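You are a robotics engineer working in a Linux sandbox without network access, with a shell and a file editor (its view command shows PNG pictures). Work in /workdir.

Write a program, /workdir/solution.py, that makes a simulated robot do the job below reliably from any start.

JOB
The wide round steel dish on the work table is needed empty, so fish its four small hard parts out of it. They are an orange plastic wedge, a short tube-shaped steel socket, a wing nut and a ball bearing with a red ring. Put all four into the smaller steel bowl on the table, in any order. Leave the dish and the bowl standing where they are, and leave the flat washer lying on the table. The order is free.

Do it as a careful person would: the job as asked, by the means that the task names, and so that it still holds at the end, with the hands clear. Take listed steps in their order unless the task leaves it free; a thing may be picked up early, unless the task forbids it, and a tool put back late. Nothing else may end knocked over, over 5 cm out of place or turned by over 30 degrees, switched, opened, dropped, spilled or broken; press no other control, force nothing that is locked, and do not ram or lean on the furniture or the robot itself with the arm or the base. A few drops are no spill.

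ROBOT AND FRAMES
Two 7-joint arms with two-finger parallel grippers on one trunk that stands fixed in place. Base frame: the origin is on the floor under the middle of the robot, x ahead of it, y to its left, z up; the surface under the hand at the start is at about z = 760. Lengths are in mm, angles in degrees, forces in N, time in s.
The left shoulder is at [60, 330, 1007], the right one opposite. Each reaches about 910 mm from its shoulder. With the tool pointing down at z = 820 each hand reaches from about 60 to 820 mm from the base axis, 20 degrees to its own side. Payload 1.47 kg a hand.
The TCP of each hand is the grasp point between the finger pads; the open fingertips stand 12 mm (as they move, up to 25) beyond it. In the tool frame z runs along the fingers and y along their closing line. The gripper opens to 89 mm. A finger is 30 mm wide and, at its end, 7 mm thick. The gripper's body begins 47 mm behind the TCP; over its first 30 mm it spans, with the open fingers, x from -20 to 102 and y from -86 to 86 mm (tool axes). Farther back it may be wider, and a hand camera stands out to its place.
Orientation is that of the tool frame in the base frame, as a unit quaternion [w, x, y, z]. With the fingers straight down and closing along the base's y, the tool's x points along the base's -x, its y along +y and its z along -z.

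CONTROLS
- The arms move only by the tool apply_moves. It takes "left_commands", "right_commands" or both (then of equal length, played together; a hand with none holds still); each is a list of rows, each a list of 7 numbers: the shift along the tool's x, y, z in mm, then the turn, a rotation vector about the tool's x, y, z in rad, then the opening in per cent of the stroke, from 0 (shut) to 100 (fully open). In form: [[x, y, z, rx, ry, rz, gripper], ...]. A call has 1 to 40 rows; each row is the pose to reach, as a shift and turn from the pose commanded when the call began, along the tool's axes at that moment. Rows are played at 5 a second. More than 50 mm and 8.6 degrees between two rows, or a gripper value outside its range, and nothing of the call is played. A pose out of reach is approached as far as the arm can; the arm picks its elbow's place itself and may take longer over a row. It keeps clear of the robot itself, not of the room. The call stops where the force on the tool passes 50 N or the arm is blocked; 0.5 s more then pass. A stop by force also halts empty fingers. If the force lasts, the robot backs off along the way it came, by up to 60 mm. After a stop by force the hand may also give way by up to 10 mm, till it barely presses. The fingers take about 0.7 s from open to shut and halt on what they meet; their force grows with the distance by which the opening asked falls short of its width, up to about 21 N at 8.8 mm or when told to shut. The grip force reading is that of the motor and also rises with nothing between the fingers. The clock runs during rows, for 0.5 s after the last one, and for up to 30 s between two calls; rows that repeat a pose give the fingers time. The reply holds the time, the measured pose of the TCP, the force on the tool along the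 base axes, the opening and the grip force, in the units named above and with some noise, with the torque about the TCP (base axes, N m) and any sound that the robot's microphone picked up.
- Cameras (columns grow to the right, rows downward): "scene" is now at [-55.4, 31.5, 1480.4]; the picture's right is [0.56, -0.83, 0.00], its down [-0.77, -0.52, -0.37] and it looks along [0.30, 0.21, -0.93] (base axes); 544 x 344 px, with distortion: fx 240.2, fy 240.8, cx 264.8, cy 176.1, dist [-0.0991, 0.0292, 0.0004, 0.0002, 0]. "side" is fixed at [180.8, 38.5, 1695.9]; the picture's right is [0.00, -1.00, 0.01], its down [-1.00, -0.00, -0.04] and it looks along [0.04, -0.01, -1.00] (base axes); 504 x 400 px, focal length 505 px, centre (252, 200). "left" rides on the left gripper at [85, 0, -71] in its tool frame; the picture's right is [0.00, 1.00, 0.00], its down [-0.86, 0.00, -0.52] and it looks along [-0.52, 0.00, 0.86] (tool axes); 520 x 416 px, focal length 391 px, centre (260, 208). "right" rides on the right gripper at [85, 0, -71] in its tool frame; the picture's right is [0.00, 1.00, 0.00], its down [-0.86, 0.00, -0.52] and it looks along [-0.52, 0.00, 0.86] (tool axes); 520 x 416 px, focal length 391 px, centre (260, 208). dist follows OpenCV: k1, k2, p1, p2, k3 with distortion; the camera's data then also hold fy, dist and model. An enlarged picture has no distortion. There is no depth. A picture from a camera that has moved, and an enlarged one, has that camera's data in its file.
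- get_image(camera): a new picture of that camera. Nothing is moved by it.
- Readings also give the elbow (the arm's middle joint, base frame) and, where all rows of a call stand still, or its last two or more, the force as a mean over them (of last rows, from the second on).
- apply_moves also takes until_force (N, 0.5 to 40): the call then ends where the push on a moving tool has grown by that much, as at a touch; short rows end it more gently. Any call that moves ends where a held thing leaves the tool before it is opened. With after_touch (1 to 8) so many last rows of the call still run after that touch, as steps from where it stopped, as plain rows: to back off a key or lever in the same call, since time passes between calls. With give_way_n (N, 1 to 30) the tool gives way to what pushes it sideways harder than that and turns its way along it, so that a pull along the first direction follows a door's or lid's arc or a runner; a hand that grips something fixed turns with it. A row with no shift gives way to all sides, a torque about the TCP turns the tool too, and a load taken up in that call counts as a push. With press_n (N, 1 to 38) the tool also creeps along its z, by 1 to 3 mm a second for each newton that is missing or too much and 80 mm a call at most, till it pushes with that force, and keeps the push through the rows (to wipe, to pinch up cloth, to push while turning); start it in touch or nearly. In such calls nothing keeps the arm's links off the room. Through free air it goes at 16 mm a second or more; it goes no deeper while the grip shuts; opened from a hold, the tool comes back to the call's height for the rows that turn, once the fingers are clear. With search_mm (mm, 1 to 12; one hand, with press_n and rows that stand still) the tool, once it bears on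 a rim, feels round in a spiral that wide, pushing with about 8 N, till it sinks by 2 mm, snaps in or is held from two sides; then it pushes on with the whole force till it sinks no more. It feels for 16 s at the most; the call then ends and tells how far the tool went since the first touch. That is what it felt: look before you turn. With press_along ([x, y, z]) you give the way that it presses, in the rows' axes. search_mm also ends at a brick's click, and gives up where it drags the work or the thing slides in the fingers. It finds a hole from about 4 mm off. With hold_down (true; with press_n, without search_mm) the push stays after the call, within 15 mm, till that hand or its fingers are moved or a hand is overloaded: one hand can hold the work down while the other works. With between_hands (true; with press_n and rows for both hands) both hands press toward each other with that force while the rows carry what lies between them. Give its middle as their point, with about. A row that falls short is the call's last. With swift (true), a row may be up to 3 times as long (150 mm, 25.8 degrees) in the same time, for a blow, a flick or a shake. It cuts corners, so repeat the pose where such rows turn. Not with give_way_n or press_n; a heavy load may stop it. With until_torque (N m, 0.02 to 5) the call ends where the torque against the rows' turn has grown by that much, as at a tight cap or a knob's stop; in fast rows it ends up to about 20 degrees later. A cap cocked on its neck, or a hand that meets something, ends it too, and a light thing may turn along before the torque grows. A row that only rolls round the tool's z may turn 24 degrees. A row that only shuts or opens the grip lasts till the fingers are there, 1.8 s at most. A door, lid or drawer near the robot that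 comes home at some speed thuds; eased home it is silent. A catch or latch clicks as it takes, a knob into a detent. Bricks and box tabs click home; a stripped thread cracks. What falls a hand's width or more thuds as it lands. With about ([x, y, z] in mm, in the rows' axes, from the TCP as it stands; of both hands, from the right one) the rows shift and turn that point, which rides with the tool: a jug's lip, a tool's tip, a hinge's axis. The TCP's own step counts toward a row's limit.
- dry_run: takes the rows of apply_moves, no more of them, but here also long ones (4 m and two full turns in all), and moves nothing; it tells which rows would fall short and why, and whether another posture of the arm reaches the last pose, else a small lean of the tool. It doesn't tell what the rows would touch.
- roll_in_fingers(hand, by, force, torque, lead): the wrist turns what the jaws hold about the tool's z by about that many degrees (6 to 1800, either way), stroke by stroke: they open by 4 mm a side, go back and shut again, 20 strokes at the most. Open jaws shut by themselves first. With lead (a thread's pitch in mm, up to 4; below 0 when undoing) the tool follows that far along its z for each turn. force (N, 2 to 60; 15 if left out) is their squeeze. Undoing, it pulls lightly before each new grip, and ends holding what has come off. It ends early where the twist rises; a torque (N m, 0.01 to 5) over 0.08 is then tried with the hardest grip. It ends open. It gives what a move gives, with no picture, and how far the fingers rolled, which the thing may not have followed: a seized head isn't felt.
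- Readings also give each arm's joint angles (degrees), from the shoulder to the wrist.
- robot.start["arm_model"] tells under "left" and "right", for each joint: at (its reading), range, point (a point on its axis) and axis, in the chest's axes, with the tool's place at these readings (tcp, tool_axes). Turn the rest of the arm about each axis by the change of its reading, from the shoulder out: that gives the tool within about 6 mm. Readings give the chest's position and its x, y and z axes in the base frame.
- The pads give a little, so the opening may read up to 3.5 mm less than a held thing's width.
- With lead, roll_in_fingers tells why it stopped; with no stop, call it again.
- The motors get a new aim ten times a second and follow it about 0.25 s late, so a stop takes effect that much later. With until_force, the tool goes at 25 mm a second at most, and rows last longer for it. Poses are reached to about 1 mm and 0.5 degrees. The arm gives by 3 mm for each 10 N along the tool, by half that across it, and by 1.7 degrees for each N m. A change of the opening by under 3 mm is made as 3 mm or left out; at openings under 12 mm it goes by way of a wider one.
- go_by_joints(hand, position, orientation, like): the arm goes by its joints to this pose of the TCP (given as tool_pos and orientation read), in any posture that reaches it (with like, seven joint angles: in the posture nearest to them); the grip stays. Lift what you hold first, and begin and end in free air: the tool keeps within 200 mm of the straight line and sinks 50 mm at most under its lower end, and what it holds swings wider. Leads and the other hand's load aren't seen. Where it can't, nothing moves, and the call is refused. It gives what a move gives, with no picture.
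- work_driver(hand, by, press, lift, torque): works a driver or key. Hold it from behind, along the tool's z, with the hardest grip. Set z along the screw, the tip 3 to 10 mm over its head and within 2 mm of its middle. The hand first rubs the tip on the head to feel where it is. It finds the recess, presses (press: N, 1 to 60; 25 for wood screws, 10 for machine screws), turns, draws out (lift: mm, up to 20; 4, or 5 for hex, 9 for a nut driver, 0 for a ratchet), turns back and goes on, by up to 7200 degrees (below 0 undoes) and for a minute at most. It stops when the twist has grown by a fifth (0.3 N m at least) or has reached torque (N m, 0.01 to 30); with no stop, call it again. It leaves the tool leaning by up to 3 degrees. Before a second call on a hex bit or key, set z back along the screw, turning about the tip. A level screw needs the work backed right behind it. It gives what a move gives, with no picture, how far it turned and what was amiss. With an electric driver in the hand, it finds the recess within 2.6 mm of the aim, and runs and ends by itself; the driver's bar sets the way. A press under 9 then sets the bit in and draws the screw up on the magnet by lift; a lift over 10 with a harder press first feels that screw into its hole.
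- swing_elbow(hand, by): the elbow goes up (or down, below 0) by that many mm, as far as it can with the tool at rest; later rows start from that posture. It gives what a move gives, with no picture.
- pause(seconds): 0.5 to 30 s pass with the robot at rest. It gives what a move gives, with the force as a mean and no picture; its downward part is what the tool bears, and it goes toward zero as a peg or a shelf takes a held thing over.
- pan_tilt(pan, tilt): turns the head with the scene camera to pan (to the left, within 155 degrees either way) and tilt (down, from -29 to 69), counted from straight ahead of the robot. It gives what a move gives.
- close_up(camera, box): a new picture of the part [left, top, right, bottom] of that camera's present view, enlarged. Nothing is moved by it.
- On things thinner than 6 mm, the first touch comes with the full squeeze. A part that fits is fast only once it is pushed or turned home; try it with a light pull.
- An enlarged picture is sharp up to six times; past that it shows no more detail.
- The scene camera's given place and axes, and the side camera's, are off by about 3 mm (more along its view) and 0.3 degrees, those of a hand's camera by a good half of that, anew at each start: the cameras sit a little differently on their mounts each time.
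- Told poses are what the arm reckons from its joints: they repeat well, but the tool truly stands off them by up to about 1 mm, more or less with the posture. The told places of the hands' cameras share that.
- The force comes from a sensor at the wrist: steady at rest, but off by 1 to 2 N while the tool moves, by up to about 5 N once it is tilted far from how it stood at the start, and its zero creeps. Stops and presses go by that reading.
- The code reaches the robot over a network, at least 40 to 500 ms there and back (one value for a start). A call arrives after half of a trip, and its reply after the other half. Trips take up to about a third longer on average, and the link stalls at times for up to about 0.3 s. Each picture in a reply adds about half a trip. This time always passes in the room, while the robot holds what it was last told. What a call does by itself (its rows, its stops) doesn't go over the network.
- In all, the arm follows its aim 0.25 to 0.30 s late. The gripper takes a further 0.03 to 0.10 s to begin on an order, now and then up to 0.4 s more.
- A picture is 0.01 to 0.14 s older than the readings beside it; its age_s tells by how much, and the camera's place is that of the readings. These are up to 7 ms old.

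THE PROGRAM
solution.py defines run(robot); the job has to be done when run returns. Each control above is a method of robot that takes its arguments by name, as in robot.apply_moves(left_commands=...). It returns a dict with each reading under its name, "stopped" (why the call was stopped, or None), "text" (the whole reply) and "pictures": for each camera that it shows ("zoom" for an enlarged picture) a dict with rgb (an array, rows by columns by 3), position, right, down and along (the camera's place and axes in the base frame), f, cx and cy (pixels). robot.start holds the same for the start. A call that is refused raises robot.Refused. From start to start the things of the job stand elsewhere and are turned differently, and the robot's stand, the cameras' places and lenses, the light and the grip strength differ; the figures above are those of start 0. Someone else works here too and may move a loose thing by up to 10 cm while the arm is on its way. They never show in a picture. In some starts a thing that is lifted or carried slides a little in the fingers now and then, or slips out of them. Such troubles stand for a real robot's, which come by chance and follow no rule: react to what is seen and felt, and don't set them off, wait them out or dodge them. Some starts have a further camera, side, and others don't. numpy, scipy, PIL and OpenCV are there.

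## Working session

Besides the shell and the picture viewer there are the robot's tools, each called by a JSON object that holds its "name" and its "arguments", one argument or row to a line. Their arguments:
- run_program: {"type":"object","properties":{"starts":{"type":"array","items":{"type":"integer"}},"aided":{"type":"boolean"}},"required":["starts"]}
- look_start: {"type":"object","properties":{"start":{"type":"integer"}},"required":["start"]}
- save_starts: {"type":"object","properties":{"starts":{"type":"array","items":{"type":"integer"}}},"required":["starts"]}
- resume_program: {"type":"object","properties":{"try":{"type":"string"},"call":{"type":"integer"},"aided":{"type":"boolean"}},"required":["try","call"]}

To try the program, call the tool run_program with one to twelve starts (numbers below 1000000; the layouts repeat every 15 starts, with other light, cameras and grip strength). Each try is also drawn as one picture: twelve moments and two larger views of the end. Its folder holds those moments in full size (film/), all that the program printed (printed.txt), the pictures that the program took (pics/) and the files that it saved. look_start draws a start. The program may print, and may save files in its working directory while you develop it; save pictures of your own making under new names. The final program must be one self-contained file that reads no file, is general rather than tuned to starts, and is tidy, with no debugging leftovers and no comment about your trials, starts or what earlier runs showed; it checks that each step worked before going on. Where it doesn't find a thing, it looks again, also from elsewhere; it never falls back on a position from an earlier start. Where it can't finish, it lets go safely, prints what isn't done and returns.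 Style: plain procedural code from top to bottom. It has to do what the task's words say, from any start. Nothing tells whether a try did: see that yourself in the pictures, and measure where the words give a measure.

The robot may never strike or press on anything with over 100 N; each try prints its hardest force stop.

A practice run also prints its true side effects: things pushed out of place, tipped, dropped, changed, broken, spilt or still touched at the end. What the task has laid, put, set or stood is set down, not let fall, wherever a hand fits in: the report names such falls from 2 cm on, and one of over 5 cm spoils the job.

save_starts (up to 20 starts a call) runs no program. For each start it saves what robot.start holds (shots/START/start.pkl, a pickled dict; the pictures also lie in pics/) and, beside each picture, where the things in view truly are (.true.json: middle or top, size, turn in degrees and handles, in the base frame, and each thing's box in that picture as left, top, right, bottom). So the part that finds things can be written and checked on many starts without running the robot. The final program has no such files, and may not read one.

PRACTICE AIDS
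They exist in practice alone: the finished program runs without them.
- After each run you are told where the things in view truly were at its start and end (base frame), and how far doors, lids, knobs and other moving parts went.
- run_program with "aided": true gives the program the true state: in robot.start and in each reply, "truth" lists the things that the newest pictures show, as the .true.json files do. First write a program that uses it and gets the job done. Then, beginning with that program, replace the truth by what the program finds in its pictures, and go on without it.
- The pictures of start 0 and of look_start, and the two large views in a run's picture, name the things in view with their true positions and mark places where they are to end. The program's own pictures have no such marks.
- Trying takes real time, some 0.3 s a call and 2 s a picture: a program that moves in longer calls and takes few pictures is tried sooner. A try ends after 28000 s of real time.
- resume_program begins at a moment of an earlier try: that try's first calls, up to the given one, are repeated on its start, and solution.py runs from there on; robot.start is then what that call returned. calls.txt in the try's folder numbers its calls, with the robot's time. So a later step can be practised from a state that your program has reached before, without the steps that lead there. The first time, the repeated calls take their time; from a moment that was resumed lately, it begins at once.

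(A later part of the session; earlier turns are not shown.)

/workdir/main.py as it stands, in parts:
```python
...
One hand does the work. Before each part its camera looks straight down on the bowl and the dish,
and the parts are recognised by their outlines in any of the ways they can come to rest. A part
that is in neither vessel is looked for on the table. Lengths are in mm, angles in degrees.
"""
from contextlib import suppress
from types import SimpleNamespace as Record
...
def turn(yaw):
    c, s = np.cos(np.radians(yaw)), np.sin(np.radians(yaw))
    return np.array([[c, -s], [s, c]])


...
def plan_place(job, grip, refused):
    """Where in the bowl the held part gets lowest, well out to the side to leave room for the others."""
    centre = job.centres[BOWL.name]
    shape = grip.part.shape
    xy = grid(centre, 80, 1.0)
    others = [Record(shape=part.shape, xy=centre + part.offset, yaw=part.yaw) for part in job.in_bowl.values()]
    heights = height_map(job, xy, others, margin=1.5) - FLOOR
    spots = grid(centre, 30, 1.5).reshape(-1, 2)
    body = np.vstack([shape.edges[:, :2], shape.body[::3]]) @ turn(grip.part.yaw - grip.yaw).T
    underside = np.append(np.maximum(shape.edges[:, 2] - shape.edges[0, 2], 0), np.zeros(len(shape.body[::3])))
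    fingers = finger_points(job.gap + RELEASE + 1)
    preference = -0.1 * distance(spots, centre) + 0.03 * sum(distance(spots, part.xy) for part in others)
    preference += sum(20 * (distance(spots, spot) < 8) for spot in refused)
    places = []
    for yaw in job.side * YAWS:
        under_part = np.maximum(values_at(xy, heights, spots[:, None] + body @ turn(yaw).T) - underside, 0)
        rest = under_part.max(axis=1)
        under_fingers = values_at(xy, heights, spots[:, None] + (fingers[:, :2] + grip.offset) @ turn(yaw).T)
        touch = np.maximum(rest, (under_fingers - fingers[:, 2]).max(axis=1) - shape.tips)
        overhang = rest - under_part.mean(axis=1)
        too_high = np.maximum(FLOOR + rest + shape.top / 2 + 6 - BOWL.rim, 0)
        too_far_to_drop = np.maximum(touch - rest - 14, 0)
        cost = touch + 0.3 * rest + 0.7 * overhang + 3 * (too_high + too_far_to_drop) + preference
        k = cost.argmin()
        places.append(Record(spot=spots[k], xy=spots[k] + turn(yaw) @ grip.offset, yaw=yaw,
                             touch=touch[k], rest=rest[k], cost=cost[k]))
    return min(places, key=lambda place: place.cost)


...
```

```bash
cd /workdir && python - <<'E'
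s=open('main.py').read()
old='''        places.append(Record(spot=spots[k], xy=spots[k] + turn(yaw) @ grip.offset, yaw=yaw,
                             touch=touch[k], rest=rest[k], cost=cost[k]))
'''
new='''        places.append(Record(spot=spots[k], xy=spots[k] + turn(yaw) @ grip.offset, yaw=yaw, touch=touch[k],
                             cost=cost[k]))
'''
assert old in s
s=s.replace(old,new)
old='''and the parts are recognised by their outlines in any of the ways they can come to rest. A part
that is in neither vessel is looked for on the table. Lengths are in mm, angles in degrees.
'''
new='''and the parts are recognised by their outlines in any of the ways they can come to rest. A part
that leaves the fingers no room is first drawn into the open; one that is in neither vessel is
looked for on the table. Lengths are in mm, angles in degrees.
'''
assert old in s
s=s.replace(old,new)
open('main.py','w').write(s)
E
cp main.py solution.py && python -m pyflakes solution.py 2>/dev/null; python -c "import solution" && echo ok; awk 'length>120' solution.py | wc -l
```

```text
ok
0
```

{"name": "run_program", "arguments": {
  "starts": [20,21,22,23,24]
}}

```text
start 20: the program ran to its end; ended at 228 s after 100 calls; force stops 0; side effects: none; picture: runs/018_start20/film.png
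truly, at the start (base frame, mm): printed wedge middle [394.0, -242.0, 775.0], turned -90.0 degrees; magnetic parts bowl middle [382.0, 197.0, 777.0], turned 4.0 degrees; socket middle [448.0, -243.0, 785.0], turned -90.0 degrees; wing nut middle [392.0, -189.0, 781.0], turned -90.0 degrees; ball bearing middle [444.0, -189.0, 777.0], turned -90.0 degrees; cycle key middle [568.0, -386.0, 820.0], slid to -0.0 (shut 0.0, open 3.0); mode switch middle [570.0, -426.0, 823.0], slid to 0.0 (shut 0.0, open 16.0); close key middle [568.0, -353.0, 820.0], slid to -0.0 (shut 0.0, open 3.0); open key middle [568.0, -320.0, 820.0], slid to -0.0 (shut 0.0, open 3.0); washer middle [380.0, -435.0, 761.0], turned -90.0 degrees; driver power switch middle [612.0, -426.0, 823.0], slid to 0.0 (shut 0.0, open 16.0); claw driver middle [590.0, -380.0, 788.0], turned -90.0 degrees; sorting dish middle [420.0, -215.0, 781.0], turned -90.0 degrees; kitchen scale tare button middle [564.0, 165.0, 779.0], slid to -0.0 (shut 0.0, open 2.0); motor plug middle [661.0, 40.0, 768.0], turned -90.0 degrees; steel base plate middle [573.0, -572.0, 766.0], turned -90.0 degrees
truly, at the end (base frame, mm): printed wedge middle [371.0, 215.0, 787.0], turned 179.0 degrees; magnetic parts bowl middle [383.0, 197.0, 777.0], turned 6.0 degrees; socket middle [406.0, 203.0, 785.0], turned -94.0 degrees; wing nut middle [385.0, 176.0, 781.0], turned 180.0 degrees; ball bearing middle [375.0, 205.0, 777.0], turned 23.0 degrees; sorting dish middle [420.0, -215.0, 781.0], turned -90.0 degrees; open key middle [568.0, -320.0, 820.0], slid to -0.0 (shut 0.0, open 3.0); close key middle [568.0, -353.0, 820.0], slid to -0.0 (shut 0.0, open 3.0); claw driver middle [590.0, -380.0, 788.0], turned -90.0 degrees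; washer middle [380.0, -435.0, 761.0], turned -90.0 degrees; wooden test cylinder middle [730.0, -305.0, 815.0], turned -90.0 degrees; steel base plate middle [573.0, -572.0, 766.0], turned -90.0 degrees; motor lead middle [742.0, -106.0, 763.0]; driver mains cord middle [816.0, -323.0, 917.0]; motor plug middle [661.0, 40.0, 768.0], turned -90.0 degrees
truly, parts that move: cycle key slides from 0 (shut) to 3 (open) mm: -0 at the start, -0 to -0 on the way, -0 at the end; mode switch slides from 0 (shut) to 16 (open) mm: 0 at the start, 0 to 0 on the way, 0 at the end; close key slides from 0 (shut) to 3 (open) mm: -0 at the start, -0 to -0 on the way, -0 at the end; open key slides from 0 (shut) to 3 (open) mm: -0 at the start, -0 to -0 on the way, -0 at the end; driver power switch slides from 0 (shut) to 16 (open) mm: 0 at the start, 0 to 0 on the way, 0 at the end; kitchen scale tare button slides from 0 (shut) to 2 (open) mm: -0 at the start, -0 to -0 on the way, -0 at the end
All four parts are in the bowl.

start 21: the program ran to its end; ended at 198 s after 95 calls; force stops 0; side effects: none; picture: runs/018_start21/film.png
truly, at the start (base frame, mm): printed wedge middle [394.0, -267.0, 775.0], turned -90.0 degrees; magnetic parts bowl middle [369.0, 59.0, 777.0], turned -89.0 degrees; socket middle [448.0, -268.0, 785.0], turned -90.0 degrees; wing nut middle [392.0, -214.0, 781.0], turned -90.0 degrees; ball bearing middle [444.0, -214.0, 777.0], turned -90.0 degrees; mode switch middle [570.0, -376.0, 823.0], slid to 0.0 (shut 0.0, open 16.0); cycle key middle [568.0, -336.0, 820.0], slid to -0.0 (shut 0.0, open 3.0); close key middle [568.0, -303.0, 820.0], slid to -0.0 (shut 0.0, open 3.0); motor plug middle [661.0, 90.0, 768.0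], turned -90.0 degrees; open key middle [568.0, -270.0, 820.0], slid to -0.0 (shut 0.0, open 3.0); driver power switch middle [612.0, -376.0, 823.0], slid to 0.0 (shut 0.0, open 16.0); kitchen scale tare button middle [564.0, 215.0, 779.0], slid to -0.0 (shut 0.0, open 2.0); sorting dish middle [420.0, -240.0, 781.0], turned -90.0 degrees; washer middle [380.0, -460.0, 761.0], turned -90.0 degrees; claw driver middle [590.0, -330.0, 788.0], turned -90.0 degrees; motor lead middle [742.0, -56.0, 763.0]
truly, at the end (base frame, mm): printed wedge middle [359.0, 79.0, 787.0], turned 179.0 degrees; magnetic parts bowl middle [371.0, 61.0, 777.0], turned -86.0 degrees; socket middle [393.0, 72.0, 785.0], turned 142.0 degrees; wing nut middle [383.0, 48.0, 781.0], turned -140.0 degrees; ball bearing middle [360.0, 67.0, 777.0], turned 22.0 degrees; sorting dish middle [420.0, -240.0, 781.0], turned -90.0 degrees; open key middle [568.0, -270.0, 820.0], slid to -0.0 (shut 0.0, open 3.0); close key middle [568.0, -303.0, 820.0], slid to -0.0 (shut 0.0, open 3.0); cycle key middle [568.0, -336.0, 820.0], slid to -0.0 (shut 0.0, open 3.0); mode switch middle [570.0, -376.0, 823.0], slid to 0.0 (shut 0.0, open 16.0); claw driver middle [590.0, -330.0, 788.0], turned -90.0 degrees; driver power switch middle [612.0, -376.0, 823.0], slid to 0.0 (shut 0.0, open 16.0); washer middle [380.0, -460.0, 761.0], turned -90.0 degrees; wooden test cylinder middle [730.0, -255.0, 815.0], turned -90.0 degrees; steel base plate middle [573.0, -522.0, 766.0], turned -90.0 degrees; driver mains cord middle [816.0, -273.0, 917.0]
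truly, parts that move: mode switch slides from 0 (shut) to 16 (open) mm: 0 at the start, 0 to 0 on the way, 0 at the end; cycle key slides from 0 (shut) to 3 (open) mm: -0 at the start, -0 to -0 on the way, -0 at the end; close key slides from 0 (shut) to 3 (open) mm: -0 at the start, -0 to -0 on the way, -0 at the end; open key slides from 0 (shut) to 3 (open) mm: -0 at the start, -0 to -0 on the way, -0 at the end; driver power switch slides from 0 (shut) to 16 (open) mm: 0 at the start, 0 to 0 on the way, 0 at the end; kitchen scale tare button slides from 0 (shut) to 2 (open) mm: -0 at the start, -0 to -0 on the way, -0 at the end
All four parts are in the bowl.

start 22: the program ran to its end; ended at 208 s after 94 calls; force stops 0; side effects: none; picture: runs/018_start22/film.png
truly, at the start (base frame, mm): printed wedge middle [394.0, -282.0, 775.0], turned -90.0 degrees; magnetic parts bowl middle [322.0, -41.0, 777.0], turned -129.0 degrees; socket middle [448.0, -283.0, 785.0], turned -90.0 degrees; wing nut middle [392.0, -229.0, 781.0], turned -90.0 degrees; ball bearing middle [444.0, -229.0, 777.0], turned -90.0 degrees; washer middle [380.0, -475.0, 761.0], turned -90.0 degrees; mode switch middle [570.0, -376.0, 823.0], slid to 0.0 (shut 0.0, open 16.0); cycle key middle [568.0, -336.0, 820.0], slid to -0.0 (shut 0.0, open 3.0); steel base plate middle [573.0, -522.0, 766.0], turned -90.0 degrees; driver power switch middle [612.0, -376.0, 823.0], slid to 0.0 (shut 0.0, open 16.0); close key middle [568.0, -303.0, 820.0], slid to -0.0 (shut 0.0, open 3.0); claw driver middle [590.0, -330.0, 788.0], turned -90.0 degrees; open key middle [568.0, -270.0, 820.0], slid to -0.0 (shut 0.0, open 3.0); sorting dish middle [420.0, -255.0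, 781.0], turned -90.0 degrees; motor plug middle [661.0, 90.0, 768.0], turned -90.0 degrees; kitchen scale tare button middle [564.0, 215.0, 779.0], slid to -0.0 (shut 0.0, open 2.0)
truly, at the end (base frame, mm): printed wedge middle [300.0, -32.0, 787.0], turned 170.0 degrees; magnetic parts bowl middle [324.0, -41.0, 777.0], turned -129.0 degrees; socket middle [329.0, -64.0, 785.0], turned -121.0 degrees; wing nut middle [344.0, -39.0, 781.0], turned -119.0 degrees; ball bearing middle [308.0, -35.0, 777.0], turned 21.0 degrees; sorting dish middle [420.0, -255.0, 781.0], turned -90.0 degrees; close key middle [568.0, -303.0, 820.0], slid to -0.0 (shut 0.0, open 3.0); open key middle [568.0, -270.0, 820.0], slid to -0.0 (shut 0.0, open 3.0); cycle key middle [568.0, -336.0, 820.0], slid to -0.0 (shut 0.0, open 3.0); mode switch middle [570.0, -376.0, 823.0], slid to 0.0 (shut 0.0, open 16.0); claw driver middle [590.0, -330.0, 788.0], turned -90.0 degrees; driver power switch middle [612.0, -376.0, 823.0], slid to 0.0 (shut 0.0, open 16.0); washer middle [380.0, -475.0, 761.0], turned -90.0 degrees; steel base plate middle [573.0, -522.0, 766.0], turned -90.0 degrees; wooden test cylinder middle [730.0, -255.0, 815.0], turned -90.0 degrees; driver mains cord middle [816.0, -273.0, 917.0]
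truly, parts that move: mode switch slides from 0 (shut) to 16 (open) mm: 0 at the start, 0 to 0 on the way, 0 at the end; cycle key slides from 0 (shut) to 3 (open) mm: -0 at the start, -0 to -0 on the way, -0 at the end; driver power switch slides from 0 (shut) to 16 (open) mm: 0 at the start, 0 to 0 on the way, 0 at the end; close key slides from 0 (shut) to 3 (open) mm: -0 at the start, -0 to -0 on the way, -0 at the end; open key slides from 0 (shut) to 3 (open) mm: -0 at the start, -0 to -0 on the way, -0 at the end; kitchen scale tare button slides from 0 (shut) to 2 (open) mm: -0 at the start, -0 to -0 on the way, -0 at the end
All four parts are in the bowl.

start 23: the program ran to its end; ended at 218 s after 102 calls; force stops 0; side effects: none; picture: runs/018_start23/film.png
truly, at the start (base frame, mm): printed wedge middle [344.0, -274.0, 775.0], turned -90.0 degrees; magnetic parts bowl middle [446.0, 86.0, 777.0], turned -105.0 degrees; socket middle [398.0, -275.0, 785.0], turned -90.0 degrees; wing nut middle [342.0, -221.0, 781.0], turned -90.0 degrees; ball bearing middle [394.0, -221.0, 777.0], turned -90.0 degrees; mode switch middle [520.0, -376.0, 823.0], slid to 0.0 (shut 0.0, open 16.0); driver power switch middle [562.0, -376.0, 823.0], slid to 0.0 (shut 0.0, open 16.0); cycle key middle [518.0, -336.0, 820.0], slid to -0.0 (shut 0.0, open 3.0); close key middle [518.0, -303.0, 820.0], slid to -0.0 (shut 0.0, open 3.0); steel base plate middle [523.0, -522.0, 766.0], turned -90.0 degrees; claw driver middle [540.0, -330.0, 788.0], turned -90.0 degrees; open key middle [518.0, -270.0, 820.0], slid to -0.0 (shut 0.0, open 3.0); washer middle [330.0, -467.0, 761.0], turned -90.0 degrees; motor plug middle [611.0, 90.0, 768.0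], turned -90.0 degrees; kitchen scale tare button middle [514.0, 215.0, 779.0], slid to -0.0 (shut 0.0, open 2.0); sorting dish middle [370.0, -247.0, 781.0], turned -90.0 degrees
truly, at the end (base frame, mm): printed wedge middle [426.0, 96.0, 787.0], turned 170.0 degrees; magnetic parts bowl middle [447.0, 85.0, 777.0], turned -103.0 degrees; socket middle [462.0, 101.0, 785.0], turned 163.0 degrees; wing nut middle [461.0, 72.0, 781.0], turned -110.0 degrees; ball bearing middle [431.0, 92.0, 777.0], turned 20.0 degrees; open key middle [518.0, -270.0, 820.0], slid to -0.0 (shut 0.0, open 3.0); close key middle [518.0, -303.0, 820.0], slid to -0.0 (shut 0.0, open 3.0); sorting dish middle [370.0, -247.0, 781.0], turned -90.0 degrees; cycle key middle [518.0, -336.0, 820.0], slid to -0.0 (shut 0.0, open 3.0); mode switch middle [520.0, -376.0, 823.0], slid to 0.0 (shut 0.0, open 16.0); claw driver middle [540.0, -330.0, 788.0], turned -90.0 degrees; driver power switch middle [562.0, -376.0, 823.0], slid to 0.0 (shut 0.0, open 16.0); washer middle [330.0, -467.0, 761.0], turned -90.0 degrees; wooden test cylinder middle [680.0, -255.0, 815.0], turned -90.0 degrees; steel base plate middle [523.0, -522.0, 766.0], turned -90.0 degrees; driver mains cord middle [765.0, -273.0, 917.0]
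truly, parts that move: mode switch slides from 0 (shut) to 16 (open) mm: 0 at the start, 0 to 0 on the way, 0 at the end; driver power switch slides from 0 (shut) to 16 (open) mm: 0 at the start, 0 to 0 on the way, 0 at the end; cycle key slides from 0 (shut) to 3 (open) mm: -0 at the start, -0 to -0 on the way, -0 at the end; close key slides from 0 (shut) to 3 (open) mm: -0 at the start, -0 to -0 on the way, -0 at the end; open key slides from 0 (shut) to 3 (open) mm: -0 at the start, -0 to -0 on the way, -0 at the end; kitchen scale tare button slides from 0 (shut) to 2 (open) mm: -0 at the start, -0 to -0 on the way, -0 at the end
All four parts are in the bowl.

start 24: the program ran to its end; ended at 178 s after 96 calls; force stops 0; side effects: none; picture: runs/018_start24/film.png
truly, at the start (base frame, mm): printed wedge middle [344.0, -277.0, 775.0], turned -90.0 degrees; magnetic parts bowl middle [447.0, 17.0, 777.0], turned 71.0 degrees; socket middle [398.0, -278.0, 785.0], turned -90.0 degrees; wing nut middle [342.0, -224.0, 781.0], turned -90.0 degrees; ball bearing middle [394.0, -224.0, 777.0], turned -90.0 degrees; mode switch middle [520.0, -376.0, 823.0], slid to 0.0 (shut 0.0, open 16.0); driver power switch middle [562.0, -376.0, 823.0], slid to 0.0 (shut 0.0, open 16.0); cycle key middle [518.0, -336.0, 820.0], slid to -0.0 (shut 0.0, open 3.0); close key middle [518.0, -303.0, 820.0], slid to -0.0 (shut 0.0, open 3.0); steel base plate middle [523.0, -522.0, 766.0], turned -90.0 degrees; washer middle [330.0, -470.0, 761.0], turned -90.0 degrees; plain carton middle [732.0, -648.0, 1020.0], turned -62.0 degrees; claw driver middle [540.0, -330.0, 788.0], turned -90.0 degrees; open key middle [518.0, -270.0, 820.0], slid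 to -0.0 (shut 0.0, open 3.0); sorting dish middle [370.0, -250.0, 781.0], turned -90.0 degrees; supply carton middle [736.0, -638.0, 894.0], turned -62.0 degrees
truly, at the end (base frame, mm): printed wedge middle [426.0, 25.0, 787.0], turned 170.0 degrees; magnetic parts bowl middle [448.0, 17.0, 777.0], turned 71.0 degrees; socket middle [457.0, -3.0, 785.0], turned -131.0 degrees; wing nut middle [470.0, 27.0, 781.0], turned -112.0 degrees; ball bearing middle [433.0, 22.0, 777.0], turned 21.0 degrees; close key middle [518.0, -303.0, 820.0], slid to -0.0 (shut 0.0, open 3.0); open key middle [518.0, -270.0, 820.0], slid to -0.0 (shut 0.0, open 3.0); sorting dish middle [370.0, -250.0, 781.0], turned -90.0 degrees; cycle key middle [518.0, -336.0, 820.0], slid to -0.0 (shut 0.0, open 3.0); mode switch middle [520.0, -376.0, 823.0], slid to 0.0 (shut 0.0, open 16.0); claw driver middle [540.0, -330.0, 788.0], turned -90.0 degrees; driver power switch middle [562.0, -376.0, 823.0], slid to 0.0 (shut 0.0, open 16.0); washer middle [330.0, -470.0, 761.0], turned -90.0 degrees; wooden test cylinder middle [680.0, -255.0, 815.0], turned -90.0 degrees; steel base plate middle [523.0, -522.0, 766.0], turned -90.0 degrees; driver mains cord middle [765.0, -273.0, 917.0]
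truly, parts that move: mode switch slides from 0 (shut) to 16 (open) mm: 0 at the start, 0 to 0 on the way, 0 at the end; driver power switch slides from 0 (shut) to 16 (open) mm: 0 at the start, 0 to 0 on the way, 0 at the end; cycle key slides from 0 (shut) to 3 (open) mm: -0 at the start, -0 to -0 on the way, -0 at the end; close key slides from 0 (shut) to 3 (open) mm: -0 at the start, -0 to -0 on the way, -0 at the end; open key slides from 0 (shut) to 3 (open) mm: -0 at the start, -0 to -0 on the way, -0 at the end; kitchen scale tare button slides from 0 (shut) to 2 (open) mm: -0 at the start, -0 to -0 on the way, -0 at the end
All four parts are in the bowl.
```

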